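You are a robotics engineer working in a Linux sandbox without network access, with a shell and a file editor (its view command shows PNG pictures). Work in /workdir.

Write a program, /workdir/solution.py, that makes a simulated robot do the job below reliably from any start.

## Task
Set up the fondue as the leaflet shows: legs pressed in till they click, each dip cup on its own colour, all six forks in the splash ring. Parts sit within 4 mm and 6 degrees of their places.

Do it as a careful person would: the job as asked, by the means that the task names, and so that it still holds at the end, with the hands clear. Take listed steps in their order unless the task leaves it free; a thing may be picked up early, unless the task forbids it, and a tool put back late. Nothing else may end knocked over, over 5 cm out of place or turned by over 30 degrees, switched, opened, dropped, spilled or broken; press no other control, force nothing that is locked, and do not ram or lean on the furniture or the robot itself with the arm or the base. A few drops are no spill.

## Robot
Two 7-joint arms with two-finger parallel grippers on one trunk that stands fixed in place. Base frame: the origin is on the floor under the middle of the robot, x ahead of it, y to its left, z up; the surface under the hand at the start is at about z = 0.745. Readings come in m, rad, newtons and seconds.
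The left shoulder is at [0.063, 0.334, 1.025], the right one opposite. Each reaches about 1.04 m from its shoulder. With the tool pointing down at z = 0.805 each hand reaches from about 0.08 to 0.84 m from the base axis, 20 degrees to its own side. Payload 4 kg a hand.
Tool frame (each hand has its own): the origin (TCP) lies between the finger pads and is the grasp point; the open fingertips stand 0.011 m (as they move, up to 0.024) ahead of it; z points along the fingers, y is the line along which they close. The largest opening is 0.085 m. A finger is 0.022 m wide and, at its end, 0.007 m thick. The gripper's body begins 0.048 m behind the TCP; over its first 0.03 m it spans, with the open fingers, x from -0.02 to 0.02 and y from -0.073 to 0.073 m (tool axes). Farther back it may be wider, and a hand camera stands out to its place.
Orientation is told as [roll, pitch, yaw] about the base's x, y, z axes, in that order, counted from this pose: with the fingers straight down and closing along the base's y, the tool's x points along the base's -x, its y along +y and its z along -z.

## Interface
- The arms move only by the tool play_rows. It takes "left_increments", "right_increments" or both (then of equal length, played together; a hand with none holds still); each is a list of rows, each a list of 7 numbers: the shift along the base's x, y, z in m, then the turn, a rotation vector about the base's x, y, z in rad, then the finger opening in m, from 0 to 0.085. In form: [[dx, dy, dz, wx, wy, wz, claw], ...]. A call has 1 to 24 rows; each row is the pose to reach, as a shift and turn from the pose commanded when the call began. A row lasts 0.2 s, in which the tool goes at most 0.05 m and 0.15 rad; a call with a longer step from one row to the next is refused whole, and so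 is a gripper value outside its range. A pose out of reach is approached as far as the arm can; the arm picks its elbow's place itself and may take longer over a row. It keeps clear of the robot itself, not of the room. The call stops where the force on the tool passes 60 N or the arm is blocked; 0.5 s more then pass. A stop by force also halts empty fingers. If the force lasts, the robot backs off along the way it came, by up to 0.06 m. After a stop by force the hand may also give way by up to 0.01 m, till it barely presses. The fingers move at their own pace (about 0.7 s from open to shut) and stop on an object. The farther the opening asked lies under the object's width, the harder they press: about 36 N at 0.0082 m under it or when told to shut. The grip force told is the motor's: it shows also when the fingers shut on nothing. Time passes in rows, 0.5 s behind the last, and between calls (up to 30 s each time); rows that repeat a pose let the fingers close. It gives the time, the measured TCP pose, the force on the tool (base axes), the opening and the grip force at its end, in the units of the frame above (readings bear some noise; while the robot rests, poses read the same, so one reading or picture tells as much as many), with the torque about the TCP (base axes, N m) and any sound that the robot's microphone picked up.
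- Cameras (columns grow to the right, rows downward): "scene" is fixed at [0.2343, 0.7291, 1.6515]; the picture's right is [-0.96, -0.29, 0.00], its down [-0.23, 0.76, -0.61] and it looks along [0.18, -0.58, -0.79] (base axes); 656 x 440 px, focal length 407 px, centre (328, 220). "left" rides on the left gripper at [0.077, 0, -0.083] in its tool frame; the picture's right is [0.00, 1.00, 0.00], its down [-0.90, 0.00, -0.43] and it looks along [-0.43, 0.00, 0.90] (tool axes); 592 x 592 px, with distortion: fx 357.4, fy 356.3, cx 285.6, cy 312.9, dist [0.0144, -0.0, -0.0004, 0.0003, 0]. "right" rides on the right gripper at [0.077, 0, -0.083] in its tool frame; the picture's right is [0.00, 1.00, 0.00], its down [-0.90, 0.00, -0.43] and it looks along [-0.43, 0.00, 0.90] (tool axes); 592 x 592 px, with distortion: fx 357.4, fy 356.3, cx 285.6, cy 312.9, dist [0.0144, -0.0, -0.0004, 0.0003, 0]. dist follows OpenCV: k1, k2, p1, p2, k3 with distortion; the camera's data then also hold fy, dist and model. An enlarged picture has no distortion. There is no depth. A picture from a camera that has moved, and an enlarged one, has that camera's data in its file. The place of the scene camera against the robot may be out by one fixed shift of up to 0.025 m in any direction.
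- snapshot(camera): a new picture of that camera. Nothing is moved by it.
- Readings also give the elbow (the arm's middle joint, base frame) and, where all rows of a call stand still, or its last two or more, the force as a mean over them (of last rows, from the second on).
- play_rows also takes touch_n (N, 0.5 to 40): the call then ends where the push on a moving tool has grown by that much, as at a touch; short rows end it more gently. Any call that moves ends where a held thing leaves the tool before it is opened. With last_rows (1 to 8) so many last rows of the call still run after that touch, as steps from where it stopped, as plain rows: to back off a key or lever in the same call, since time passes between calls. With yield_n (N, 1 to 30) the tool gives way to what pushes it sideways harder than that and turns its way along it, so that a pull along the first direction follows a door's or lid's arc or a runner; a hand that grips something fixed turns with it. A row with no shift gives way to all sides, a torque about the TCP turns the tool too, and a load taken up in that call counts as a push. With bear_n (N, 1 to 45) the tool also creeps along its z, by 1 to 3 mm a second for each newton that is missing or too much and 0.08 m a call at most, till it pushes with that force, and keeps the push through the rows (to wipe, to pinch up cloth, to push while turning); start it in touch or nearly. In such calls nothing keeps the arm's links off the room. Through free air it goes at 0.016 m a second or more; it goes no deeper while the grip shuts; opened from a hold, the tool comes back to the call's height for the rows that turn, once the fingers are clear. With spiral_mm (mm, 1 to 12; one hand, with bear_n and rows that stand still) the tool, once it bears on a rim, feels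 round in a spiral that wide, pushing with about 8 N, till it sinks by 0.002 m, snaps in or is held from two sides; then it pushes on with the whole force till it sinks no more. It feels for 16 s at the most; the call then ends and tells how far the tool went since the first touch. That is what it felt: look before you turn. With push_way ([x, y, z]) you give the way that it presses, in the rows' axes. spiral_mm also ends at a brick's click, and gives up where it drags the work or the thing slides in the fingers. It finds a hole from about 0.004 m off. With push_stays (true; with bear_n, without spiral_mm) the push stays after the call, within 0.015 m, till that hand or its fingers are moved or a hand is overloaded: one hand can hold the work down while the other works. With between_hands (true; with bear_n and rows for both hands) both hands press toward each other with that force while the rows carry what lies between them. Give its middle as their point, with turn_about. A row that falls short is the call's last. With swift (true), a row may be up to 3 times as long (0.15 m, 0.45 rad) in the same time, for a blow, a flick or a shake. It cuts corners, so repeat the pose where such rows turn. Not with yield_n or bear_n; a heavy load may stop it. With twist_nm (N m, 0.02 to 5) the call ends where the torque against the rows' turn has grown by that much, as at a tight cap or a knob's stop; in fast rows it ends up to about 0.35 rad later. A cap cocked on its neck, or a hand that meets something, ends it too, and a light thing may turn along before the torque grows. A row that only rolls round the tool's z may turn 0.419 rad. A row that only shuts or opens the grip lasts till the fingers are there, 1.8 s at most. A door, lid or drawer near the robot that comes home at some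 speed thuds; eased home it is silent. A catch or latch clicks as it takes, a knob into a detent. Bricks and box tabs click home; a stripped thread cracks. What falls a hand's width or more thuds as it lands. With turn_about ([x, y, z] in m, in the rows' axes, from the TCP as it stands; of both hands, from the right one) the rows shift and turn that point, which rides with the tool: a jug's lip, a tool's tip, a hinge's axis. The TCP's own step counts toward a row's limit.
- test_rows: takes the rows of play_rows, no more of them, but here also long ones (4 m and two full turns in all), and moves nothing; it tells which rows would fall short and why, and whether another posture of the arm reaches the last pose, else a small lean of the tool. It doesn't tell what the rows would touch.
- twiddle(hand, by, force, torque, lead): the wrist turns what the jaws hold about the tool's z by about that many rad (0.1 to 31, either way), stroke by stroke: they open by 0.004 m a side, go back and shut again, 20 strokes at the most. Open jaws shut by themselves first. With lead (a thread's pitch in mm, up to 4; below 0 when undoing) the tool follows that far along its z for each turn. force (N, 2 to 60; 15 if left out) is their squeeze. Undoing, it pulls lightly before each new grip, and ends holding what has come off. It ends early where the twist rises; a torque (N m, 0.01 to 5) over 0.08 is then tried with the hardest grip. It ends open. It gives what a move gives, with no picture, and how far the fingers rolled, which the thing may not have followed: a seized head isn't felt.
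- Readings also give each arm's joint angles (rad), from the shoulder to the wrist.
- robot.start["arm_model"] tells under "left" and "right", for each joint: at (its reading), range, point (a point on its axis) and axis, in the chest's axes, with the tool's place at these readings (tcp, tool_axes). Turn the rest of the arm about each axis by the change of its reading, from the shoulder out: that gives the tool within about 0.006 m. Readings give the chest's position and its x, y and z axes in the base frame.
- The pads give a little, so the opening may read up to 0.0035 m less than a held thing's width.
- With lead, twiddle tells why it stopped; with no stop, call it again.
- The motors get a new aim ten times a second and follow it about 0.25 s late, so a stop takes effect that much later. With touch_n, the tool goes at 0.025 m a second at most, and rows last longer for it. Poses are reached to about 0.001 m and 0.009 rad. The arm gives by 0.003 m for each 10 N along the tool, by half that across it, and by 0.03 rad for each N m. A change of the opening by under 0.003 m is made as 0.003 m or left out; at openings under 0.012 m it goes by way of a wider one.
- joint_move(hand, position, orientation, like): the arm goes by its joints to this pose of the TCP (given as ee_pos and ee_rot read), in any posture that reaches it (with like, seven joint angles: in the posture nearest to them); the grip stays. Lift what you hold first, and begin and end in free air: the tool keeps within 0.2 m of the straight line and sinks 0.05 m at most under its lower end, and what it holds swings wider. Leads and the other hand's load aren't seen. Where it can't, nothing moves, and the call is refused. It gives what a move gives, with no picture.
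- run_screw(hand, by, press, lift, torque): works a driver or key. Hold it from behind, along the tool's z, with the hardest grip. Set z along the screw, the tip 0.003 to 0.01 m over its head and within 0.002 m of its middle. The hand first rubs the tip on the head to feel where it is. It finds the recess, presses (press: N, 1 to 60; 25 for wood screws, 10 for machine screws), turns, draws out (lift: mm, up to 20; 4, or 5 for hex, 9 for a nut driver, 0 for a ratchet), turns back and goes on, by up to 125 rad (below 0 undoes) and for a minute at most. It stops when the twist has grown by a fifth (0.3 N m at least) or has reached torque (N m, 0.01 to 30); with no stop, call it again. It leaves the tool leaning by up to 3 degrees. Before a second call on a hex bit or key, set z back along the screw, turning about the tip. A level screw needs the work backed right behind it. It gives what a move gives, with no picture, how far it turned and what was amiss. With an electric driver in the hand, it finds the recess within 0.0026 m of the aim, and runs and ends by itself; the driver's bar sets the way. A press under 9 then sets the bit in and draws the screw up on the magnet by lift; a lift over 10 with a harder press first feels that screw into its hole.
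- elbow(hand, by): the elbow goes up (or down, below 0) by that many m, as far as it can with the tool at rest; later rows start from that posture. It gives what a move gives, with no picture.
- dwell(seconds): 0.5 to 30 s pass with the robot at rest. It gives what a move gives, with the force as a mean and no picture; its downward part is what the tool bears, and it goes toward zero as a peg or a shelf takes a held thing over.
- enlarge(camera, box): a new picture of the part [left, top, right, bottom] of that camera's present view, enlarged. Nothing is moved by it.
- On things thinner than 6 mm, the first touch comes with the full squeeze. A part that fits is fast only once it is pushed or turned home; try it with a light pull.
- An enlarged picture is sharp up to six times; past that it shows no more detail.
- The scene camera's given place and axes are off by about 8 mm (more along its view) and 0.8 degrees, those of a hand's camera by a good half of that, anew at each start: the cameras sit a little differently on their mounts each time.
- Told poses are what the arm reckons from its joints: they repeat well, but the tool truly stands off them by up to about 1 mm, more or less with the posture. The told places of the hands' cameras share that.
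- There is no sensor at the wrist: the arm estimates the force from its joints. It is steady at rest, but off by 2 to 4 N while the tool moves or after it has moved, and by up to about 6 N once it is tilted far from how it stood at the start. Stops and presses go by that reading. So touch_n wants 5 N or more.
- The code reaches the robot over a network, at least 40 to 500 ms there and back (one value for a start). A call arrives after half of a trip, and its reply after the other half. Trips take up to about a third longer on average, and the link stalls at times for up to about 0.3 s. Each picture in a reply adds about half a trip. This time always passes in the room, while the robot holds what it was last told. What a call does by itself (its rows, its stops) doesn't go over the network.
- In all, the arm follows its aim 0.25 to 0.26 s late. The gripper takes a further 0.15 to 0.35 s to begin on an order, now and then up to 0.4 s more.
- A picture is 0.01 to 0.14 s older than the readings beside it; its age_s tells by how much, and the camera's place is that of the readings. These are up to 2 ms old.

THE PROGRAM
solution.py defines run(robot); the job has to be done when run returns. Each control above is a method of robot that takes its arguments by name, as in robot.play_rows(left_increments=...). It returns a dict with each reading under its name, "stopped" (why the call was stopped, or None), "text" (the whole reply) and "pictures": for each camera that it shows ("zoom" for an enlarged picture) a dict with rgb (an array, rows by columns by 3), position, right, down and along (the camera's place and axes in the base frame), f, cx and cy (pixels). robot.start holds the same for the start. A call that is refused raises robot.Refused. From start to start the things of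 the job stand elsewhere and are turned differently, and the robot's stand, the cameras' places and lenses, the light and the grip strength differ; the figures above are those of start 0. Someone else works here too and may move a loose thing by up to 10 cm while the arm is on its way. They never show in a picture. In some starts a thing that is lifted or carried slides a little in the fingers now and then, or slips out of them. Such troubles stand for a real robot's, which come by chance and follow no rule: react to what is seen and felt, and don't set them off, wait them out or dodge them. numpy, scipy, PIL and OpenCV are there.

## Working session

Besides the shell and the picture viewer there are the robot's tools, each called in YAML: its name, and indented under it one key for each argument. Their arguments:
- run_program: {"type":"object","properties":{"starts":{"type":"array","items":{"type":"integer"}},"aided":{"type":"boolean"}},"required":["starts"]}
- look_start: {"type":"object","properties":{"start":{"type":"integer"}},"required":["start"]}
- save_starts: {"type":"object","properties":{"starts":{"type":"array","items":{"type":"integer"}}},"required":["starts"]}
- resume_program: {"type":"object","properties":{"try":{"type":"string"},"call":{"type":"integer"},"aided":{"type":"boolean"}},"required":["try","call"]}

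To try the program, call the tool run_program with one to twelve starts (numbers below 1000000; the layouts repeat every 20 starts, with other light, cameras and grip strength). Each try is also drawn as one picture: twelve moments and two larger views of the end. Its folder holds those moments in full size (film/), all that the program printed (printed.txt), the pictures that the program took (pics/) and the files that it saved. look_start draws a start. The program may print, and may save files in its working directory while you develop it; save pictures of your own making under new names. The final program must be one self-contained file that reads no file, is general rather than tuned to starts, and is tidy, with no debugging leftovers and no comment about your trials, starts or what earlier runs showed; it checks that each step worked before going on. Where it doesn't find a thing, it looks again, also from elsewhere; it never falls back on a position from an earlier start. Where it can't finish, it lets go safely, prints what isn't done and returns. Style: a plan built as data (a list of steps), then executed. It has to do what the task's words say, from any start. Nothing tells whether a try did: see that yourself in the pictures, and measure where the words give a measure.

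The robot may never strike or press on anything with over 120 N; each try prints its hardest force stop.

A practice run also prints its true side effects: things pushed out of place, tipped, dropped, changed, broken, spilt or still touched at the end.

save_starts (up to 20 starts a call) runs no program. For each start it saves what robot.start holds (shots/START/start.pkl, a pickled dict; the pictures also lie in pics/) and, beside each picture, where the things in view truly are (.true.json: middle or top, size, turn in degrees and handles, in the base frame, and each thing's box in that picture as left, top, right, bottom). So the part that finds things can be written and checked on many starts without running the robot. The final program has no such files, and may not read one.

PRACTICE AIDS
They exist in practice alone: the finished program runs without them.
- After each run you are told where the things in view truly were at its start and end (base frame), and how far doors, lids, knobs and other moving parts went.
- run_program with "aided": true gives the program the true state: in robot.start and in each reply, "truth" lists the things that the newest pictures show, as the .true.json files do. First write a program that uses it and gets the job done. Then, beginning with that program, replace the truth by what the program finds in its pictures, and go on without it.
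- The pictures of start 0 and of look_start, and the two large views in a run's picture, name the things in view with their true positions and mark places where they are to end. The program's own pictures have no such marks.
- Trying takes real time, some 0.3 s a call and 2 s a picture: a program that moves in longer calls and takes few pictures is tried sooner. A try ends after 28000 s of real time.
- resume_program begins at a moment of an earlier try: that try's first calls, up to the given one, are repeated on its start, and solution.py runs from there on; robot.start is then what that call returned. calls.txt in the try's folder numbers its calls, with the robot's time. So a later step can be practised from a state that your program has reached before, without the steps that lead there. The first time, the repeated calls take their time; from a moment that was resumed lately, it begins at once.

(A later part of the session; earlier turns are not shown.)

```bash
cd /workdir; cat dev/p1_base.py dev/p4_arm.py
```

```text
"""Set up the fondue set as its leaflet shows.

The hand cameras are first calibrated on the board and the table is surveyed. Each part
is then found by fitting its known edges to the pictures, measured again in the hand,
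lowered into its seat by feel and checked by eye.
"""
from collections import Counter, namedtuple
from copy import copy
from dataclasses import dataclass, field, replace
from functools import lru_cache
from itertools import permutations, product

import cv2
import numpy as np
from numpy.linalg import inv as inverse
from scipy.ndimage import gaussian_filter, maximum_filter
from scipy.optimize import least_squares
from scipy.spatial.transform import Rotation

MM = 0.001
DEG = np.pi / 180
UP = np.array([0.0, 0.0, 1.0])
TABLE = 0.745


class Failed(Exception):
    """A step did not work out."""


# ---------------------------------------------------------------- poses (4 x 4 matrices)

def frame(position=(0, 0, 0), axes=np.eye(3)):
    pose = np.eye(4)
    pose[:3, :3], pose[:3, 3] = axes, position
    return pose


def turn(vector):
    return Rotation.from_rotvec(vector).as_matrix()


def upright(x, y, z, yaw=0.0):
    c, s = np.cos(yaw), np.sin(yaw)
    return frame((x, y, z), [[c, -s, 0], [s, c, 0], [0, 0, 1]])


def raised(pose, height):
    return frame((0, 0, height)) @ pose


def carry(pose, points):
    return np.asarray(points) @ pose[:3, :3].T + pose[:3, 3]


def nudge(pose, change, pivot):
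    """Shift a pose by change[:3] and turn it by change[3:] about the pivot frame's origin and axes."""
    return pivot @ frame(change[:3], turn(change[3:])) @ inverse(pivot) @ pose


def difference(pose, start):
    """The shift and the rotation vector that lead from start to pose."""
    return pose[:3, 3] - start[:3, 3], Rotation.from_matrix(pose[:3, :3] @ start[:3, :3].T).as_rotvec()


def gap(a, b):
    return np.linalg.norm(a[:2, 3] - b[:2, 3])


def yaw_of(pose):
    return np.arctan2(pose[1, 0], pose[0, 0])


def tilt_of(pose):
    return np.arccos(np.clip(pose[2, 2], -1, 1))


def wrap(angle, period=2 * np.pi):
    return (angle + period / 2) % period - period / 2


def unit(vectors):
    return vectors / np.maximum(np.linalg.norm(vectors, axis=-1, keepdims=True), 1e-12)


def around(count, radius, first=0.0):
    angles = first + 2 * np.pi * np.arange(count) / count
    return list(zip(radius * np.cos(angles), radius * np.sin(angles)))


def turns(count):
    return [upright(0, 0, 0, 2 * np.pi * index / count) for index in range(count)]


# ---------------------------------------------------------------- the hand

FINGERS_DOWN = np.diag([-1.0, 1.0, -1.0])
CAMERA = frame((0.077, 0, -0.083), unit(np.array([[0, 1, 0], [-0.903, 0, -0.43], [-0.43, 0, 0.903]])).T)
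WIDEST = 0.085


def hand_axes(yaw, lean=0.0):
    """Fingers down, turned by yaw, then leant about their closing line toward the camera's side."""
    return turn(yaw * UP) @ turn((0, -lean, 0)) @ FINGERS_DOWN


def fingertip(opening):
    """How far the fingertips stand ahead of the TCP: they swing on links."""
    link = 0.0575
    return link * np.sqrt(1 - (opening / 2 / link - 0.1) ** 2) - 0.0332


def finger_blocks(opening):
    """Convex blocks round the two fingers and their links, as points in the tool frame."""
    pad, tip = opening / 2, fingertip(opening)
    finger = [(0.011, pad, pad + 0.007, tip), (0.011, pad, pad + 0.012, tip - 0.008),
              (0.011, pad, pad + 0.016, tip - 0.022), (0.011, pad, pad + 0.019, tip - 0.038)]
    links = [(0.014, pad + 0.006, pad + 0.022, tip - 0.028), (0.020, pad, pad + 0.036, tip - 0.048),
             (0.020, 0.004, 0.070, -0.066)]
    return [np.array([(sx * x, side * y, z) for x, inner, outer, z in slices
                      for y in (inner, outer) for sx in (-1, 0, 1)])
            for slices in (finger, links) for side in (-1, 1)]


@lru_cache(maxsize=None)
def hand_points(opening):
    """Points on the outside of the fingers, the gripper's body, the wrist and the camera."""
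    body = [(x, y, z) for z in np.arange(-0.08, -0.35, -0.03) for x, y in around(8, 0.045)]
    camera = [(x, y, z) for x, z in ((0.058, -0.072), (0.092, -0.062), (0.105, -0.09)) for y in (-0.02, 0, 0.02)]
    return np.vstack(finger_blocks(opening) + [body, camera])




# ---------------------------------------------------------------- the arms

UPPER_ARM, FOREARM, WRIST = 0.4208, 0.3143, 0.3095
EASY_JOINTS = np.array([(-2.0, 2.0), (-0.7, 1.8), (-1, 1), (0.3, 2.48), (-1.9, 1.9), (0.15, 1.98), (-2.8, 2.9)])
HALF_TURN = np.diag([-1.0, -1.0, 1.0])


def spin_and_bend(spin, bend):
    cs, ss, cb, sb = np.cos(spin), np.sin(spin), np.cos(bend), np.sin(bend)
    return np.array([[cs * cb, -ss, cs * sb], [ss * cb, cs, ss * sb], [-sb, 0, cb]])


class Arm:
    """One arm with its gripper and camera. side is 1 for the left one and -1 for the right."""

    def __init__(self, robot, readings, name, side):
        self.robot, self.readings, self.name, self.side = robot, readings, name, side
        self.shoulder = np.array([0.06, 0.33 * side, 1.025])
        self.error = np.zeros(3)  # how far the tool stands from where the arm reckons it to be
        self.aim, self.opening, self.mount = self.pose, WIDEST, CAMERA
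        seen_from = told_camera(robot.start["pictures"][name]) @ inverse(CAMERA)
        self.camera_offset = seen_from[:3, 3] - self.pose[:3, 3]

    @property
    def pose(self):
        axes = Rotation.from_euler("xyz", self.readings[self.name + "_ee_rot"]).as_matrix()
        return frame(self.readings[self.name + "_ee_pos"] + self.error, axes @ FINGERS_DOWN)

    @property
    def width(self):
        return self.readings[self.name + "_gripper_width"]

    @property
    def stopped(self):
        return bool(self.readings["stopped"])

    @property
    def heard_click(self):
        return "snap" in self.readings["text"]

    def posture(self, pose):
        """The joint angles that reach the pose with the elbow straight up, clear of the wall."""
        x, y, z = pose[:3, 3] - WRIST * pose[:3, 2] - self.shoulder
        heading = np.arctan2(y, x)
        bend = (x * x + y * y + z * z - UPPER_ARM ** 2 - FOREARM ** 2) / (2 * UPPER_ARM * FOREARM)
        elbow = np.arccos(np.clip(bend, -1, 1))
        lift = np.arctan2(np.hypot(x, y), z) - np.arctan2(FOREARM * np.sin(elbow), UPPER_ARM + FOREARM * np.cos(elbow))
        wrist = spin_and_bend(heading, lift + elbow).T @ pose[:3, :3] @ HALF_TURN
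        return np.array([-self.side * heading, lift, 0, elbow, self.side * np.arctan2(wrist[1, 2], wrist[0, 2]),
                         np.arccos(np.clip(wrist[2, 2], -1, 1)), self.side * np.arctan2(wrist[2, 1], -wrist[2, 0])])

    def tool_at(self, joints):
        upper = spin_and_bend(-self.side * joints[0], joints[1])
        fore = upper @ spin_and_bend(0, joints[3])
        axes = fore @ spin_and_bend(self.side * joints[4], joints[5]) @ spin_and_bend(self.side * joints[6] + np.pi, 0)
        return frame(self.shoulder + UPPER_ARM * upper[:, 2] + FOREARM * fore[:, 2] + WRIST * axes[:, 2], axes)

    def ease(self, pose):
        """How far (rad) the joints stay from their limits at the pose; below 0 if it is out of reach."""
        joints = self.posture(pose)
        return min((joints - EASY_JOINTS[:, 0]).min(), (EASY_JOINTS[:, 1] - joints).min())

    def within_reach(self, pose):
        """The pose, moved level toward or away from the shoulder till the arm reaches it."""
        outward = unit((pose[:3, 3] - self.shoulder) * (1, 1, 0))
        for shift in sorted(np.arange(-0.3, 0.15, 0.01), key=abs):
            if self.ease(frame(shift * outward) @ pose) >= 0:
                return frame(shift * outward) @ pose
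        return None

    def facing(self, x, y, z, twist=0.4, back=0.0):
        """A pose with the fingers down, turned by twist from the one whose camera looks along the arm."""
        heading = np.arctan2(y - self.shoulder[1], x - self.shoulder[0])
        return self.within_reach(frame((x, y, z), hand_axes(heading + self.side * twist)) @ frame((back, 0, 0)))

    def swing_path(self, start, goal):
        first, last = self.posture(start), self.posture(goal)
        return [self.tool_at(joints) for joints in np.linspace(first, last, 3 + int(np.abs(last - first).max() / 0.05))]

    def swing(self, goal, splits=2):
        """Go to the goal by the joints; in halves if that is refused, and at last in a straight line."""
        angles = Rotation.from_matrix(goal[:3, :3] @ FINGERS_DOWN).as_euler("xyz")
        try:
            self.readings.update(self.robot.joint_move(
                hand=self.name, position=(goal[:3, 3] - self.error).tolist(), orientation=angles.tolist(),
                like=self.posture(goal).tolist()))
        except self.robot.Refused:
            halfway = self.tool_at((self.posture(self.aim) + self.posture(goal)) / 2)
            return all(self.swing(pose, splits - 1) for pose in (halfway, goal)) if splits else self.move(goal)
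        return self.arrived(goal)

    def move(self, goal, step=0.04, **feel):
        """Go straight to the goal in rows of that length. Tells whether it got there."""
        shift, rotation = difference(goal, self.aim)
        count = int(np.ceil(max(np.linalg.norm(shift) / step, np.linalg.norm(rotation) / 0.1, 1)))
        for done in range(0, count, 24):
            rows = [[*(shift * row / count), *(rotation * row / count), self.opening]
                    for row in range(1, min(count - done, 24) + 1)]
            self.readings.update(self.robot.play_rows(**{self.name + "_increments": np.array(rows).tolist()}, **feel))
            if self.stopped:
                break
        return self.arrived(goal)

    def arrived(self, goal):
        there = not self.stopped and np.linalg.norm(self.pose[:3, 3] - goal[:3, 3]) < 4 * MM
        self.aim = goal if there else self.pose
        return there

    def feel_in(self):
        """From a touch on the rim, feel round for the way in."""
        self.readings.update(self.robot.play_rows(**{self.name + "_increments": [[0, 0, 0, 0, 0, 0, self.opening]] * 4},
                                                  bear_n=10, spiral_mm=4, push_way=[0, 0, -1]))
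        self.aim = self.pose

    def grip(self, opening):
        self.opening = min(opening, WIDEST)
        self.move(self.aim)

    def release(self, opening):
        """Open the fingers; the arm then stays where it is, however hard it pressed."""
        self.grip(opening)
        self.aim = self.pose

    def view_of(self, picture):
        tool = frame(self.error - self.camera_offset) @ told_camera(picture) @ inverse(CAMERA)
        return View(picture, tool, self.mount, self.width)

    def look(self):
        return self.view_of(self.robot.snapshot(camera=self.name)["pictures"][self.name])

    def look_closely(self, view, points):
        """An enlarged view of the points, given the plain view from where the hand stands."""
        pixels = np.clip(view.project(points), 0, view.size)
        side = int(np.clip(np.ptp(pixels, axis=0).max() + 24, 100, min(view.size)))
        corner = np.clip((pixels.min(0) + pixels.max(0) - side) / 2, 0, np.subtract(view.size, side)).astype(int)
        box = [*corner.tolist(), *(corner + side).tolist()]
        return self.view_of(self.robot.enlarge(camera=self.name, box=box)["pictures"]["zoom"])
```

```bash
cd /workdir; cat dev/p2_parts.py dev/p3_see.py
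```

```text
# ---------------------------------------------------------------- the parts

# Which arc of a circle shows: its middle against the eye's side, and half its length from above and from below.
WHOLE, NEAR, FAR = (0, np.pi, np.pi), (0, 1.35, 1.35), (np.pi, 1.35, 1.35)
TOP, BOTTOM, MOUTH, BASE = (0, np.pi, 1.5), (0, 1.5, np.pi), (0, np.pi, 0), (0, 0, np.pi)


@dataclass
class Shape:
    """The edges by which a thing is seen, in mm, in its own frame (origin under its axis)."""
    circles: list = field(default_factory=list)  # x, y, z, radius, the arc that shows
    rods: list = field(default_factory=list)     # one end, other end, radius (two if it tapers)
    lines: list = field(default_factory=list)    # one end, other end

    @property
    def round(self):
        """The edges that look the same however the thing is turned."""
        return Shape([circle for circle in self.circles if circle[:2] == (0, 0)],
                     [rod for rod in self.rods if rod[0][:2] == (0, 0)])

    @property
    def marks(self):
        """The edges that tell how the thing is turned."""
        return Shape([circle for circle in self.circles if circle[:2] != (0, 0)],
                     [rod for rod in self.rods if rod[0][:2] != (0, 0)], self.lines)

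    def outline(self, eyes, density=1.0):
        """Edge points and their directions (eyes x points x 3) as seen from each eye; no direction if hidden."""
        eyes = np.atleast_2d(eyes) / MM
        points, ways = [], []
        for x, y, z, radius, (middle, above, below) in self.circles:
            count = max(6, int(density * min(16 + 1.6 * radius, 90) * (1 if max(above, below) > 2 else 0.5)))
            bearing = np.arctan2(eyes[:, 1:2] - y, eyes[:, :1] - x) + middle
            spread = np.where(eyes[:, 2:] > z, above, below)
            angles = bearing + spread * np.linspace(-1, 1, count) * (1 - 1 / count)
            cos, sin = np.cos(angles), np.sin(angles)
            points.append(np.stack([x + radius * cos, y + radius * sin, z + 0 * cos], -1))
            ways.append(np.stack([-sin, cos, 0 * cos], -1) * (spread[..., None] > 0))
        for start, end, *radii in self.rods + [(*line, 0) for line in self.lines]:
            axis = np.subtract(end, start)
            count = max(3, int(density * min(np.linalg.norm(axis) / 2.5, 30)))
            middle, radius = np.linspace(start, end, count), np.linspace(radii[0], radii[-1], count)[:, None]
            side = np.cross(unit(axis), eyes - start)[:, None]
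            side, shown = unit(side), np.linalg.norm(side, axis=2, keepdims=True) > 2 * radius
            for sign in (-1, 1) if radii[0] else (1,):
                points.append(middle + sign * radius * side)
                ways.append(unit(axis + sign * (radii[-1] - radii[0]) * side) * shown)
        return np.concatenate(points, 1) * MM, np.concatenate(ways, 1)


@dataclass(frozen=True, eq=False)
class Kind:
    """A kind of part. Lengths are in mm, in the part's own frame."""
    shape: Shape
    bulk: list               # upright cylinders that enclose it: x, y, radius, bottom, top
    folds: int = 0           # in how many turns about its axis it looks the same; 0 if round
    dark: bool = False
    skin: tuple = (0, 0)     # radius and height of a circle that shows its colour
    width: float = 0         # across the grip
    grip: tuple = (0, 0)     # the lowest and highest level that the pads cover
    wall: float = 0          # radius of the wall that is pinched; 0 if it is taken across its middle
    bearings: tuple = tuple(range(0, 360, 15))  # where a finger may stand, in degrees
    sway: float = 0          # how far it may tilt sideways between the pads, in rad
    level: float = 0         # how high above the table it stands before the job
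    holder: float = 0        # height of the rack or block that it then stands in
    entry: float = 13        # how far it sinks into its seat
    in_hand: Shape = None    # its edges as the hand that holds it sees them, if they differ
    all_round: Shape = None  # its edges from any side, should it fall
    holds: tuple = ()        # levels at which it can then be taken, each with its width there
    lies_at: float = 90      # its tilt when it lies on its side, in degrees

    @property
    def top(self):
        return max(cylinder[4] for cylinder in self.bulk) * MM

    @property
    def core(self):
        return self.bulk[0][2] * MM

    @property
    def middle(self):
        return frame((0, 0, np.mean(self.bulk[0][3:]) * MM))

    @property
    def radius(self):
        return max(np.hypot(x, y) + radius for x, y, radius, _, _ in self.bulk) * MM

    def blocks(self, margin=0):
        return [MM * np.array([(x + dx, y + dy, z) for dx, dy in around(16, radius + margin)
                               for z in (bottom - margin, top + margin)]) for x, y, radius, bottom, top in self.bulk]


def rims(*circles):
    return [(0, 0, *circle) for circle in circles]


def sides(*rods):
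    return [((0, 0, bottom), (0, 0, top), *radii) for bottom, top, *radii in rods]


BOARD_TOP = 21
LEG_SHOULDER = 68
CUP_SEATS = [(122, 50), (-122, 50), (122, -50), (-122, -50)]
LEG_SEATS = around(3, 76, 90 * DEG)
SLEEVES = around(6, 46)
HOLLOWS = [(0, 0, 29.7)] + [(x, y, 22.7) for x, y in CUP_SEATS] + [(x, y, 7.3) for x, y in LEG_SEATS]

HOLLOW = Shape(rims((BOARD_TOP, 22.7, WHOLE)))
BOARD = Kind(
    Shape([(x, y, BOARD_TOP, radius, WHOLE) for x, y, radius in HOLLOWS],
          lines=[((-148, y, BOARD_TOP), (148, y, BOARD_TOP)) for y in (-98, 98)]
          + [((x, -86, BOARD_TOP), (x, 86, BOARD_TOP)) for x in (-160, 160)]),
    bulk=[], folds=1)
BURNER = Kind(
    Shape(rims((33.6, 28.9, WHOLE), (32.7, 25.7, FAR), (34, 26.2, NEAR))),
    bulk=[(0, 0, 29, 0, 34)], skin=(27.6, 33.7), width=58, grip=(18, 34), holds=((22, 58), (12, 58)),
    all_round=Shape(rims((33.6, 28.9, TOP), (33.4, 26, MOUTH), (0.3, 28.7, BOTTOM)), sides((3, 31, 28.9))))
REGULATOR = Kind(
    Shape(rims((10, 29, FAR), (8, 29, NEAR), (20.6, 11.4, WHOLE), (20.6, 13.6, FAR))
          + [(x, y, 10.1, 2.95, WHOLE) for x, y in around(12, 21.6)]),
    bulk=[(0, 0, 29, 0, 10), (0, 0, 14, 10, 21)], folds=12, dark=True, skin=(27, 10),
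    width=27.5, grip=(11.8, 21), entry=7, holds=((6, 58),),
    all_round=Shape(rims((10, 29, TOP), (0, 29, BOTTOM), (20.6, 13.6, MOUTH), (20.6, 11.4, MOUTH), (0, 11.4, BASE))))
LEG = Kind(
    Shape(rims((68, 6.9, WHOLE), (68, 3.5, NEAR), (80, 1.5, WHOLE)), sides((15, 66, 6.9), (69.5, 76, 3.5))),
    bulk=[(0, 0, 7, 0, 68), (0, 0, 3.5, 68, 80)], dark=True, skin=(0, 45),
    width=14, grip=(38, 68), level=4, holder=15.5, holds=((52, 14), (34, 14), (14, 14)),
    in_hand=Shape(rims((68, 6.9, NEAR), (68, 3.5, NEAR), (80, 1.5, WHOLE), (2, 6.9, NEAR)),
                  sides((4, 34, 6.8), (69.5, 76, 3.5))),
    all_round=Shape(rims((68, 6.9, TOP), (1, 6.6, BOTTOM), (80, 1.5, TOP)), sides((4, 66, 6.9), (69.5, 76, 3.5))))
CUP = Kind(
    Shape(rims((40.2, 26.95, WHOLE), (40.2, 23.45, WHOLE))),
    bulk=[(0, 0, 27, 0, 40)], skin=(21, 37), width=53, grip=(25, 40), sway=0.15,
    holds=((30, 52), (12, 45)), lies_at=83,
    all_round=Shape(rims((40.2, 26.95, TOP), (40.2, 23.45, MOUTH), (0, 21.7, BOTTOM)),
                    sides((2, 14, 21.9), (18, 38, 22.4, 26.5))))
POT_RING = Kind(
    Shape(rims((11.2, 60.1, FAR), (0.5, 60.1, NEAR), (0, 52, FAR), (9.8, 52, NEAR))
          + [(x, y, z, radius, half) for x, y in LEG_SEATS
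             for z, radius, half in ((11.3, 9.5, FAR), (0, 9.5, NEAR), (11.3, 5.6, WHOLE))]),
    bulk=[(0, 0, 60, 0, 12)] + [(x, y, 9.5, 0, 12) for x, y in LEG_SEATS], folds=3, dark=True, skin=(57, 11.3),
    width=8.5, grip=(2, 12), wall=56, bearings=tuple(lug + off for lug in (90, 210, 330) for off in (35, 60, 85)))
POT = Kind(
    Shape(rims((84.5, 63.7, WHOLE), (84.5, 66.5, WHOLE)),
          rods=[((92, 0, 63.4), (138, 0, 63.4), 10.9)] + 3 * [((70, 0, 63.4), (81, 0, 63.4), 6.9)],
          lines=2 * [((82, -4, 70), (82, 4, 70))]),
    bulk=[(0, 0, 67, 0, 85)] + [(x, 0, 13, 51, 74) for x in range(80, 140, 14)], folds=1, skin=(65.2, 84.5),
    width=4.5, grip=(53, 85), wall=65.5, bearings=tuple(range(30, 331, 15)), entry=8)
SPLASH_RING = Kind(
    Shape(rims((10, 68, WHOLE), (22.8, 25.75, WHOLE), (22.8, 28.3, FAR))
          + [(x, y, z, radius, WHOLE) for x, y in SLEEVES for z, radius in ((17.2, 4.5), (18.7, 5.9))]),
    bulk=[(0, 0, 68, 0, 10), (0, 0, 29, 10, 23)], folds=6, skin=(60, 10), width=57, grip=(12, 23),
    bearings=tuple(range(30, 360, 60)), entry=8)
FORK = Kind(
    Shape(rims((170, 5, WHOLE), (80, 6.3, NEAR)), sides((84, 162, 6.7))),
    bulk=[(0, 0, 7, 78, 170), (0, 0, 3.5, 0, 78)], dark=True, skin=(0, 130),
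    width=14, grip=(143, 170), level=12, holder=92, entry=78, holds=((145, 14), (120, 14), (95, 14), (50, 3.5)),
    in_hand=Shape(rims((170, 5, WHOLE), (80, 6.3, NEAR), (66.6, 3.4, NEAR)), sides((84, 135, 6.7), (24, 60, 1.72))),
    all_round=Shape(rims((170, 5, TOP), (80, 6.3, BOTTOM)), sides((84, 162, 6.7), (68, 78, 3.4), (24, 64, 1.72))))
LEAFLET = Shape(lines=[((0, -205, 5), (0, 205, 5)), ((48, -195, 88), (48, 195, 88))]
                + [((0, y, 5), (140, y, 247)) for y in (-210.5, 210.5)])

# ---------------------------------------------------------------- seeing

FULL = 10000
FAINT_MARKS = 0.1


def told_camera(picture):
    left, _, right = np.linalg.svd(np.array([picture["right"], picture["down"], picture["along"]]).T)
    return frame(picture["position"], left @ right)


class View:
    """A picture from a hand's camera, with the pose of that hand."""

    def __init__(self, picture, tool, mount, opening):
        self.picture, self.tool, self.camera = picture, tool, tool @ mount
        self.focal = np.array([picture["f"], picture.get("fy", picture["f"])])
        self.centre = np.array([picture["cx"], picture["cy"]])
        image = picture["rgb"].astype(np.float32)
        self.size = image.shape[1::-1]
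        if "dist" in picture:
            lens = np.array([[self.focal[0], 0, self.centre[0]], [0, self.focal[1], self.centre[1]], [0, 0, 1]])
            maps = cv2.initUndistortRectifyMap(lens, np.asarray(picture["dist"]), None, lens, self.size, cv2.CV_32FC1)
            image = cv2.remap(image, *maps, cv2.INTER_CUBIC, borderMode=cv2.BORDER_REPLICATE)
        self.image = cv2.GaussianBlur(image, (0, 0), 0.7)
        self.faint = 2.0 + 0.035 * float(np.percentile(self.image, 70))
        self.clear = np.ones(image.shape[:2], np.uint8)
        self.hide([carry(tool, block) for block in finger_blocks(opening)])

    def project(self, points, pose=np.eye(4)):
        seen = carry(inverse(self.camera) @ pose, points)
        return self.centre + self.focal * seen[..., :2] / np.maximum(seen[..., 2:], 0.01)

    def pixel_size(self, point):
        return max(carry(inverse(self.camera), point)[2], 0.05) / self.focal[0]

    def hull(self, block):
        return cv2.convexHull(np.clip(self.project(block), -9999, 9999).astype(np.int32))

    def hide(self, blocks):
        """Leave out what lies behind these convex blocks."""
        self.slopes = {}
        for hull in map(self.hull, blocks):
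            cv2.fillConvexPoly(self.clear, hull, 0)
            cv2.polylines(self.clear, [hull], True, 0, 7)

    def without(self, blocks):
        view = copy(self)
        view.clear = self.clear.copy()
        view.hide(blocks)
        return view

    @staticmethod
    def sample(image, pixels):
        return cv2.remap(image, pixels.astype(np.float32), None, cv2.INTER_LINEAR)

    def shows(self, pixels):
        return self.sample(self.clear, pixels.reshape(1, -1, 2)).reshape(pixels.shape[:-1]) > 0

    def colours(self, points):
        """The colours at those of the points that are in sight."""
        pixels = self.project(points).reshape(-1, 2)
        return self.sample(self.image, pixels[None])[0][self.shows(pixels)]

    def slope(self, blur):
        """The edges' direction as a doubled angle, near FULL in length where they are plain, and the mask."""
        if blur not in self.slopes:
            smooth = cv2.GaussianBlur(self.image, (0, 0), blur)
            scale = 2.5 * np.hypot(blur, 1) / 8
            dx, dy = (cv2.Sobel(smooth, cv2.CV_32F, *order, scale=scale) for order in ((1, 0), (0, 1)))
            xx, yy, xy = (dx * dx).mean(2), (dy * dy).mean(2), (dx * dy).mean(2)
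            weight = self.clear / (xx + yy + (2 * self.faint) ** 2)
            self.slopes[blur] = (FULL * np.dstack([(yy - xx) * weight, -2 * xy * weight, self.clear])).astype(np.int16)
        return self.slopes[blur]

    def match(self, shape, poses, slack, density=0.5):
        """How well the shape's edges lie on edges of the picture, and how much of it shows, at each pose."""
        poses = (inverse(self.camera) @ poses).astype(np.float32)
        depth = np.clip(np.median(poses[:, 2, 3]), 0.08, 0.6)
        slope = self.slope(2 ** (np.clip(round(1.5 * np.log2(slack * self.focal[0] / depth)), -1, 6) / 1.5))
        score, share = np.zeros((2, len(poses)))
        for first in range(0, len(poses), 2000):
            chunk = slice(first, first + 2000)
            axes, origins = poses[chunk, :3, :3].transpose(0, 2, 1), poses[chunk, None, :3, 3]
            points, ways = shape.outline(-(origins @ poses[chunk, :3, :3])[:, 0], density)
            points, ways = points.astype(np.float32) @ axes + origins, ways.astype(np.float32) @ axes
            rays = points[..., :2] / np.maximum(points[..., 2:], 0.01)
            du, dv = np.moveaxis(ways[..., :2] - rays * ways[..., 2:], -1, 0)
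            found = self.sample(slope, self.centre + self.focal * rays)
            agree = (found[..., 0] * (du * du - dv * dv) + found[..., 1] * 2 * du * dv) / (du * du + dv * dv + 1e-9)
            score[chunk], share[chunk] = agree.mean(1), (found[..., 2] * (du != 0)).mean(1)
        return score / FULL, share / FULL

    def edges(self, shape, pose, reach):
        """Look for an edge across each point of the shape's outline, within reach (m) of it.

        Gives the points in sight, the edges' pixels and normals, and which of them are plain.
        """
        points, ways = (part[0] for part in shape.outline(carry(inverse(pose), self.camera[:3, 3])))
        pixels = self.project(points, pose)
        along = unit(self.project(points + 1e-4 * ways, pose) - pixels)
        across = along[:, ::-1] * (1, -1)
        span = np.ceil(2 * max(1.0, reach / self.pixel_size(carry(pose, points.mean(0))))) / 2
        steps = np.arange(-span - 1, span + 1.1, 0.5)
        line = pixels[:, None] + across[:, None] * steps[:, None]
        profile = np.mean([self.sample(self.image, line + side * along[:, None]) for side in (-1.2, 0, 1.2)], 0)
        change = np.sqrt(np.mean((profile[:, 2:] - profile[:, :-2]) ** 2, 2))
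        before, middle, after = change[:, :-2], change[:, 1:-1], change[:, 2:]
        peaks = middle * (middle >= before) * (middle >= after) / (1 + (steps[2:-2] / span) ** 2)
        rows, best = np.arange(len(points)), peaks.argmax(1)
        before, middle, after = before[rows, best], middle[rows, best], after[rows, best]
        offset = steps[best + 2] + 0.25 * (before - after) / np.minimum(before - 2 * middle + after, -1e-6)
        plain = (peaks[rows, best] > 0) & (middle > 0.3 * self.faint)
        shown = self.shows(line[:, [0, -1]]).all(1) & ways.any(1)
        return points[shown], (pixels + across * offset[:, None])[shown], across[shown], plain[shown]


def matches(views, shape, poses, slack, density=0.5):
    """The mean agreement over all that the views show of the shape, at each pose."""
    score, share = np.sum([view.match(shape, poses, slack, density) for view in views], 0)
    return score / np.maximum(share, 0.6)


def adjust(views, shape, pose_at, spread, reaches):
    """Find the numbers x that lay the shape, at pose_at(x), on the edges in the views.

    spread tells how far from zero each number is expected to lie. Gives x and the share of
    the outline in sight that lies on an edge.
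    """
    x, spread = np.zeros(len(spread)), np.asarray(spread, float)
    for reach in reaches:
        pose = pose_at(x)
        sights = [(view, *view.edges(shape, pose, reach)) for view in views]
        if sum(plain.sum() for *_, plain in sights) < 12:
            return x, 0.0
        fine = np.concatenate([np.full(plain.sum(), max(0.35, 0.25 * reach / view.pixel_size(pose[:3, 3])))
                               for view, *_, plain in sights])

        def misses(x):
            pose = pose_at(x)
            return np.concatenate([((view.project(points, pose) - found) * across).sum(1)[plain]
                                   for view, points, found, across, plain in sights]) / fine

        start, miss = x, misses(x)
        slopes = np.array([(misses(x + 1e-5 * step) - miss) * 1e5 for step in np.eye(len(x))]).T * spread
        for _ in range(6):
            weighted = slopes.T * 0.25 / (1 + (miss + slopes @ ((x - start) / spread)) ** 2)
            x = start - spread * np.linalg.solve(weighted @ slopes + np.eye(len(x)), weighted @ miss + start / spread)
    return x, float((np.abs(misses(x)) < 2).sum() / max(sum(len(plain) for *_, plain in sights), 30))


def fit(views, shape, pose, spread, pivot=None, reaches=(1.2 * MM, 0.7 * MM, 0.4 * MM, 0.4 * MM)):
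    """Refine a pose by shifts and turns in the pivot frame. Gives it with its support."""
    pivot = frame(pose[:3, 3]) if pivot is None else pivot
    change, support = adjust(views, shape, lambda x: nudge(pose, x, pivot), spread, reaches)
    return nudge(pose, change, pivot), support


def better_fit(views, shape, expected, found, *limits):
    """The fit that starts from the expected pose, unless the one from the found pose is plainly better."""
    first, second = (fit(views, shape, start, *limits) for start in (expected, found))
    return second if second[1] > first[1] + 0.05 else first


def variants(pose, pivot, spans, steps):
    """The pose nudged by every point of a grid: plus and minus spans, in steps."""
    ticks = [step * np.arange(-round(span / step), round(span / step) + 1) for span, step in zip(spans, steps)]
    changes = np.stack(np.meshgrid(*ticks, indexing="ij"), -1).reshape(-1, 6)
    moves = np.tile(np.eye(4), (len(changes), 1, 1))
    moves[:, :3, :3], moves[:, :3, 3] = turn(changes[:, 3:]), changes[:, :3]
    return pivot @ moves @ (inverse(pivot) @ pose)


def best_near(views, shape, pose, spans, steps, pivot=None):
    poses = variants(pose, frame(pose[:3, 3]) if pivot is None else pivot, spans, steps)
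    scores = matches(views, shape, poses, 0.6 * steps[0])
    return poses[scores.argmax()], scores.max()


def slide_to(views, shape, pose, span, step):
    return best_near(views, shape, pose, (span, span, 0, 0, 0, 0), (step, step, 1, 1, 1, 1))


def turn_to(views, kind, pose, span, slack):
    """The pose turned so that its marks fit best; unchanged if no turn is plainly better."""
    marks = kind.shape.marks
    turned, score = best_near(views, marks, pose, (0, 0, 0, 0, 0, span), (slack, 1, 1, 1, 1, slack / kind.radius))
    return turned if score > max(FAINT_MARKS, matches(views, marks, pose[None], 0.6 * slack)[0] + 0.03) else pose


def likely_places(views, shape, box, level, count):
    """The upright poses in the box (x0, x1, y0, y1) where a round shape matches best."""
    step = 3 * MM
    x, y = np.meshgrid(np.arange(box[0], box[1], step), np.arange(box[2], box[3], step), indexing="ij")
    poses = np.tile(upright(0, 0, level), (x.size, 1, 1))
    poses[:, 0, 3], poses[:, 1, 3] = x.ravel(), y.ravel()
    score, share = np.zeros((2, x.size))
    middle = shape.outline(UP)[0].mean((0, 1))
    for view in views:
        places = poses[:, :3, 3] + middle
        pixels = view.project(places)
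        steep = unit(view.camera[:3, 3] - places)[:, 2] > 0.55
        near = steep & (np.abs(pixels - np.divide(view.size, 2)) < np.multiply(view.size, 0.52)).all(1)
        if near.any():
            more, shown = view.match(shape, poses[near], 0.5 * step, 0.3)
            score[near] += more
            share[near] += shown
    score = (score / (share + 0.3)).reshape(x.shape)
    peaks = np.flatnonzero((score == maximum_filter(score, 9)) & (score > 0.1))
    return poses[peaks[np.argsort(-score.ravel()[peaks])[:count]]]
```

```bash
cd /workdir; cat dev/p5_find.py dev/p5b_stray.py
```

```text
# ---------------------------------------------------------------- finding things

SURE = 0.35
AHEAD = (0.15, 0.85, -0.45, 0.55)
ON_TABLE = (3 * MM, 3 * MM, 1e-5, 1e-5, 1e-5, 0.03)
ANY_WAY = (4 * MM, 4 * MM, 6 * MM, 0.012, 0.012, 0.02)
TINTS = {"white": (-0.15, 0.27), "blue": (-0.45, 0.65), "yellow": (0.05, -0.55), "green": (-0.52, -0.14)}
WIDE_REACHES = (3 * MM, 2 * MM, 1.5 * MM, 1 * MM, 0.7 * MM, 0.5 * MM)

# An obstacle from above: a rectangle that is widened all round by the radius, and the height of its top.
Footprint = namedtuple("Footprint", "x y yaw half_length half_width radius top")


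@dataclass(eq=False)
class Thing:
    kind: Kind
    pose: np.ndarray
    colour: str = ""
    sureness: float = 1.0

    @property
    def sort(self):
        return self.kind, self.colour

    @property
    def middle(self):
        return (self.pose @ self.kind.middle)[:3, 3]

    @property
    def fallen(self):
        return tilt_of(self.pose) > 10 * DEG

    def blocks(self):
        return [carry(self.pose, block) for block in self.kind.blocks()]

    def blocks_before(self, points, eye):
        """Those of its blocks that stand between the eye and some of the points."""
        x, y, z = carry(inverse(self.pose), np.linspace(points, eye, 100)).transpose(2, 0, 1) / MM
        return [block for block, (cx, cy, radius, bottom, top) in zip(self.blocks(), self.kind.bulk)
                if ((np.hypot(x - cx, y - cy) < radius - 1.5) & (bottom + 1.5 < z) & (z < top - 1.5)).any()]

    def footprints(self):
        bearing, slant = np.arctan2(self.pose[1, 2], self.pose[0, 2]), np.sin(tilt_of(self.pose))
        for x, y, radius, bottom, top in MM * np.array(self.kind.bulk).reshape(-1, 5):
            ends = carry(self.pose, [(x, y, bottom), (x, y, top)])
            yield Footprint(*ends[:, :2].mean(0), bearing, slant * (top - bottom) / 2, 0, radius,
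                            ends[:, 2].max() + slant * radius)


def apparent_board(view, guess):
    """Where the board seems to stand in a view whose camera may sit some millimetres off."""
    pose, _ = best_near([view], BOARD.shape, guess, (15 * MM, 15 * MM, 12 * MM, 0, 0, 0.03),
                        (3 * MM, 3 * MM, 4 * MM, 1, 1, 0.015))
    return fit([view], BOARD.shape, pose, ANY_WAY, reaches=WIDE_REACHES)


def find_board(view):
    """The board's pose, from any two of its cup hollows; None if the view does not show it."""
    places = [pose[:2, 3] for pose in likely_places([view], HOLLOW, AHEAD, TABLE, 16)]
    guesses = []
    for (first, second), (seat, other) in product(permutations(places, 2), permutations(MM * np.array(CUP_SEATS), 2)):
        if abs(np.linalg.norm(second - first) / np.linalg.norm(other - seat) - 1) < 0.07:
            yaw = np.arctan2(*(second - first)[::-1]) - np.arctan2(*(other - seat)[::-1])
            guesses.append(upright(*(first + second) / 2, TABLE, yaw) @ upright(*-(seat + other) / 2, 0))
    if not guesses:
        return None
    best = guesses[matches([view], BOARD.shape, np.array(guesses), 3 * MM).argmax()]
    pose, support = apparent_board(view, best)
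    ways_round = np.array([pose, pose @ upright(0, 0, 0, np.pi)])
    pose = ways_round[matches([view], BOARD.shape, ways_round, 0.7 * MM, 1.0).argmax()]
    return upright(*pose[:2, 3], TABLE, yaw_of(pose)) if support > 0.5 else None


def calibrate(views, board):
    """The camera's true place on the hand and the board's pose, from views of the board."""
    outline = BOARD.shape.outline(UP, 0.3)[0][0]
    sights = []
    for view in views:
        pose, support = apparent_board(view, board)
        pixels = view.project(outline, pose)
        shown = view.shows(pixels)
        if support > 0.5 and shown.mean() > 0.3:
            sights.append((view, outline[shown], pixels[shown]))
    if len(sights) < 3:
        raise Failed("the board showed in too few views to calibrate the camera")
    spread = np.array([5 * MM, 5 * MM, 8 * MM, 0.01, 0.01, 0.01, 0.05, 0.05, 0.2])

    def solved(x):
        return CAMERA @ frame(x[:3], turn(x[3:6])), board @ upright(*x[6:8], 0, x[8])

    def misses(x):
        mount, pose = solved(x)
        return np.concatenate([x / spread] + [
            (view.project(points, view.camera @ inverse(view.tool @ mount) @ pose) - pixels).ravel() / 2
            for view, points, pixels in sights])

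    return solved(least_squares(misses, np.zeros(9), x_scale=spread, loss="soft_l1").x)


def find_leaflet(views, board):
    beyond = upright(board[0, 3] + 0.33, board[1, 3] + 0.02, TABLE)
    pose, _ = best_near(views, LEAFLET, beyond, (0.12, 0.15, 0, 0, 0, 0.1), (6 * MM, 10 * MM, 1, 1, 1, 0.025))
    return fit(views, LEAFLET, pose, ON_TABLE, reaches=(5 * MM, *WIDE_REACHES[:3]))[0]


def wood_round(place):
    return np.array([(*(place[:2] + spot), TABLE) for far in (0.05, 0.08, 0.11) for spot in around(24, far)])


def tint(views, pose, radius, height):
    """The colour on a circle (mm) against the wood round about: redness, blueness and lightness."""
    circle = carry(pose, MM * np.array([(x, y, height) for x, y in around(24, radius)]))
    samples = [(view.colours(circle), view.colours(wood_round(pose[:3, 3]))) for view in views]
    ratios = [np.log((np.median(own, 0) + 4) / (np.median(beside, 0) + 4))
              for own, beside in samples if len(own) > 12 and len(beside) > 24]
    red, green, blue = np.median(ratios, 0) if ratios else (0, 0, 0)
    return np.array([red - green, blue - green, green])


def colour_of(shade):
    return min(TINTS, key=lambda name: np.linalg.norm(shade[:2] - TINTS[name]))


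def agreement(views, shape, pose, slack=0.5 * MM):
    """How well the edges in sight agree with the shape, and how many times over it is in sight."""
    score, share = np.sum([view.match(shape, pose[None], slack, 1.0) for view in views], 0)[:, 0]
    return score / max(share, 0.05), share


def sureness_of(views, kind, pose, support):
    """From 0 to 1: how plainly the views show the part at this pose."""
    quality, share = agreement(views, kind.shape, pose)
    return (support + quality * min(1, share / 0.6)) / 2


def turned_so(views, kind, pose):
    """Whether the views show the part turned about its axis as the pose says."""
    return not kind.folds or matches(views, kind.shape.marks, pose[None], MM, 1.0)[0] > FAINT_MARKS


def locate(views, kind, pose, span, twist=0.0):
    """Find a standing part within span (m) and twist (rad) of a pose. Gives its pose and how sure that is."""
    step = max(span / 6, 0.5 * MM)
    pose, _ = slide_to(views, kind.shape.round if twist > 0.2 else kind.shape, pose, span, step)
    if kind.folds and twist:
        pose = turn_to(views, kind, pose, min(twist, np.pi / kind.folds), MM)
    pose, support = fit(views, kind.shape, pose, ON_TABLE[:5] + (0.03 if kind.folds else 1e-5,))
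    return pose, sureness_of(views, kind, pose, support)


def recognise(views, wanted, box, known):
    """The wanted parts (how many of each sort) that stand in the box, apart from the known things."""
    guesses = []
    for kind, count in Counter(kind for kind, _ in wanted.elements()).items():
        for pose in likely_places(views, kind.shape.round, box, TABLE + kind.level * MM, count + 8):
            seeing = [view for view in views if view.match(kind.shape, pose[None], MM)[1][0] > 0.3]
            if seeing:
                pose, sureness = locate(seeing, kind, pose, 3 * MM, np.pi)
                sureness *= 1 if len(seeing) > 1 else 0.65
                shade = tint(seeing, pose, *kind.skin)
                if sureness > SURE and turned_so(seeing, kind, pose) and (shade[2] < -0.6 or not kind.dark):
                    guesses.append(Thing(kind, pose, colour_of(shade) if kind is CUP else "", sureness))
    found = []
    for thing in sorted(guesses, key=lambda thing: -thing.sureness):
        apart = all(gap(thing.pose, other.pose) > thing.kind.core + other.kind.core - 4 * MM for other in found + known)
        if apart and sum(other.sort == thing.sort for other in found) < wanted[thing.sort]:
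            found.append(thing)
    return found


# ---------------------------------------------------------------- finding a part that has fallen

# The search for its pose narrows in rounds: slack (mm), poses kept, tries round each.
SEARCH_ROUNDS = ((3, 320, 80), (2.5, 80, 80), (2, 24, 150), (1.5, 12, 250), (1, 8, 400), (0.7, 4, 500))


def painted(view, sort, wood):
    """A mask of the pixels that have the colour of this sort of part, given points on the bare wood."""
    kind, colour = sort
    bare = view.colours(wood)
    if not len(bare):
        return np.zeros_like(view.clear)
    red, green, blue = np.moveaxis(np.log((view.image.clip(0) + 4) / (np.median(bare, 0) + 4)), 2, 0)
    tints = {**TINTS, "wood": (0, 0)}
    nearest = np.argmin([np.hypot(red - green - a, blue - green - b) for a, b in tints.values()], 0)
    named = {name: nearest == index for index, name in enumerate(tints)}
    black = (named["wood"] | named["white"]) & (green < -0.75)
    return view.clear * (black if kind.dark else named[colour or "white"] & ~black)


def coloured_places(views, sort, box, count):
    """The points over the box (x0, x1, y0, y1) where the views agree on a lump of the part's colour and size."""
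    step, size = 4 * MM, min(sort[0].core, 0.02)
    grid = np.moveaxis(np.mgrid[box[0]:box[1]:step, box[2]:box[3]:step, TABLE - step:TABLE + 0.125:step], 0, -1)
    seen, hits = np.zeros((2, *grid.shape[:3]), np.float32)
    for view in views:
        mask = painted(view, sort, grid[::5, ::5, 1])
        for level in range(2, grid.shape[2]):
            pixels = view.project(grid[:, :, level])
            seen[:, :, level] += view.sample(view.clear, pixels)
            hits[:, :, level] += view.sample(mask, pixels)
    solid = (hits / (seen + 0.7)) ** 3
    score = gaussian_filter(solid, 0.6 * size / step) - gaussian_filter(solid, 1.5 * size / step)
    peaks = np.flatnonzero(score == maximum_filter(score, 15))
    return list(grid.reshape(-1, 3)[peaks[np.argsort(-score.ravel()[peaks])[:count]]])


def tipped(kind, middle, yaw, tilt):
    """The part's pose with its middle at that point, tilted toward the yaw."""
    return upright(*middle, yaw) @ frame(axes=turn((0, tilt, 0))) @ inverse(kind.middle)


def lowest(kind, poses):
    """The height of the part's lowest point."""
    slant = np.hypot(poses[..., 0, 2], poses[..., 1, 2])
    levels = [z * poses[..., 2, 2] - radius * slant for _, _, z, radius, _ in kind.all_round.circles]
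    return poses[..., 2, 3] + MM * np.min(levels, 0)


def evidence(views, masks, kind, poses, slack):
    """How much speaks for each pose: edges where the part has them, and its colour in between."""
    _, _, radius, bottom, top = kind.bulk[0]
    body = MM * np.array([(x, y, z) for z in np.linspace(bottom + 4, top - 4, 5) for x, y in around(4, 0.7 * radius, z)])
    body = body @ poses[:, :3, :3].transpose(0, 2, 1) + poses[:, None, :3, 3]
    total = np.zeros(len(poses))
    for view, mask in zip(views, masks):
        score, share = view.match(kind.all_round, poses, slack, 0.35)
        pixels = view.project(body)
        coloured = view.sample(mask, pixels) - 0.6 * view.sample(view.clear, pixels)
        total += score - 0.25 * share + 0.4 * coloured.mean(1)
    return total


def contrast(views, masks, kind, pose):
    """How much more of the part's colour lies within its outline than just round it."""
    margin = 0.15 * kind.core / MM
    total = seen = 0.0
    for view, mask in zip(views, masks):
        outer, inner = (view.hull(carry(pose, kind.blocks(extra)[0])) for extra in (margin + 5, -margin))
        zones = cv2.fillConvexPoly(cv2.fillConvexPoly(np.zeros_like(mask), outer, 1), inner, 2) * view.clear
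        share = min(1, (zones == 2).sum() / max(cv2.contourArea(inner), 1))
        if share > 0.1 and (zones == 1).any():
            total += share * (mask[zones == 2].mean() - mask[zones == 1].mean())
            seen += share
    return max(total, 0) / max(seen, 1.5)


def however_it_lies(views, sort, place):
    """The part of this sort in the pose that best explains what the views show round a place."""
    kind, colour = sort
    views = [view for view in views if view.shows(view.project(place + 0.03 * np.array([*np.eye(3), *-np.eye(3)]))).any()]
    masks = [painted(view, sort, wood_round(place)) for view in views]
    middle, lever = kind.middle, max(kind.core, np.ptp(kind.bulk[0][3:]) / 2 * MM)
    end_over_end = middle @ frame(axes=turn((np.pi, 0, 0))) @ inverse(middle)
    random = np.random.default_rng(0)
    poses = np.array([tipped(kind, place, yaw * DEG, tilt * DEG)
                      for tilt in (0, 30, 60, 83, 90, 120, 150, 180) for yaw in range(0, 360, 9)])
    for number, (slack, keep, count) in enumerate(SEARCH_ROUNDS):
        if number == 3:
            poses = np.vstack([poses[:keep // 2], poses[:keep // 2] @ end_over_end])
        spread = slack * MM * (1 if number else 2.5) * np.array([1, 1, np.sqrt(lever / kind.core)])
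        jolts = np.tile(np.eye(4), (count, 1, 1))
        jolts[1:, :3, :3] = turn(random.normal(0, 0.6 * slack * MM / lever, (count - 1, 3)))
        jolts[1:, :3, 3] = random.normal(0, spread, (count - 1, 3))
        tries = poses[:keep, None] @ middle @ jolts @ inverse(middle)
        tries[..., 2, 3] += np.maximum(0, TABLE - lowest(kind, tries))
        scores = evidence(views, masks, kind, tries.reshape(-1, 4, 4), slack * MM).reshape(keep, count)
        poses = tries[np.arange(keep), scores.argmax(1)][np.argsort(-scores.max(1))]
    pose, support = fit(views, kind.all_round, poses[0], (2 * MM, 2 * MM, 2 * MM, 0.05, 0.05, 1e-5), poses[0] @ middle)
    pose = tipped(kind, (pose @ middle)[:3, 3], np.arctan2(pose[1, 2], pose[0, 2]), tilt_of(pose))
    return Thing(kind, pose, colour, np.sqrt(support * contrast(views, masks, kind, pose)))
```

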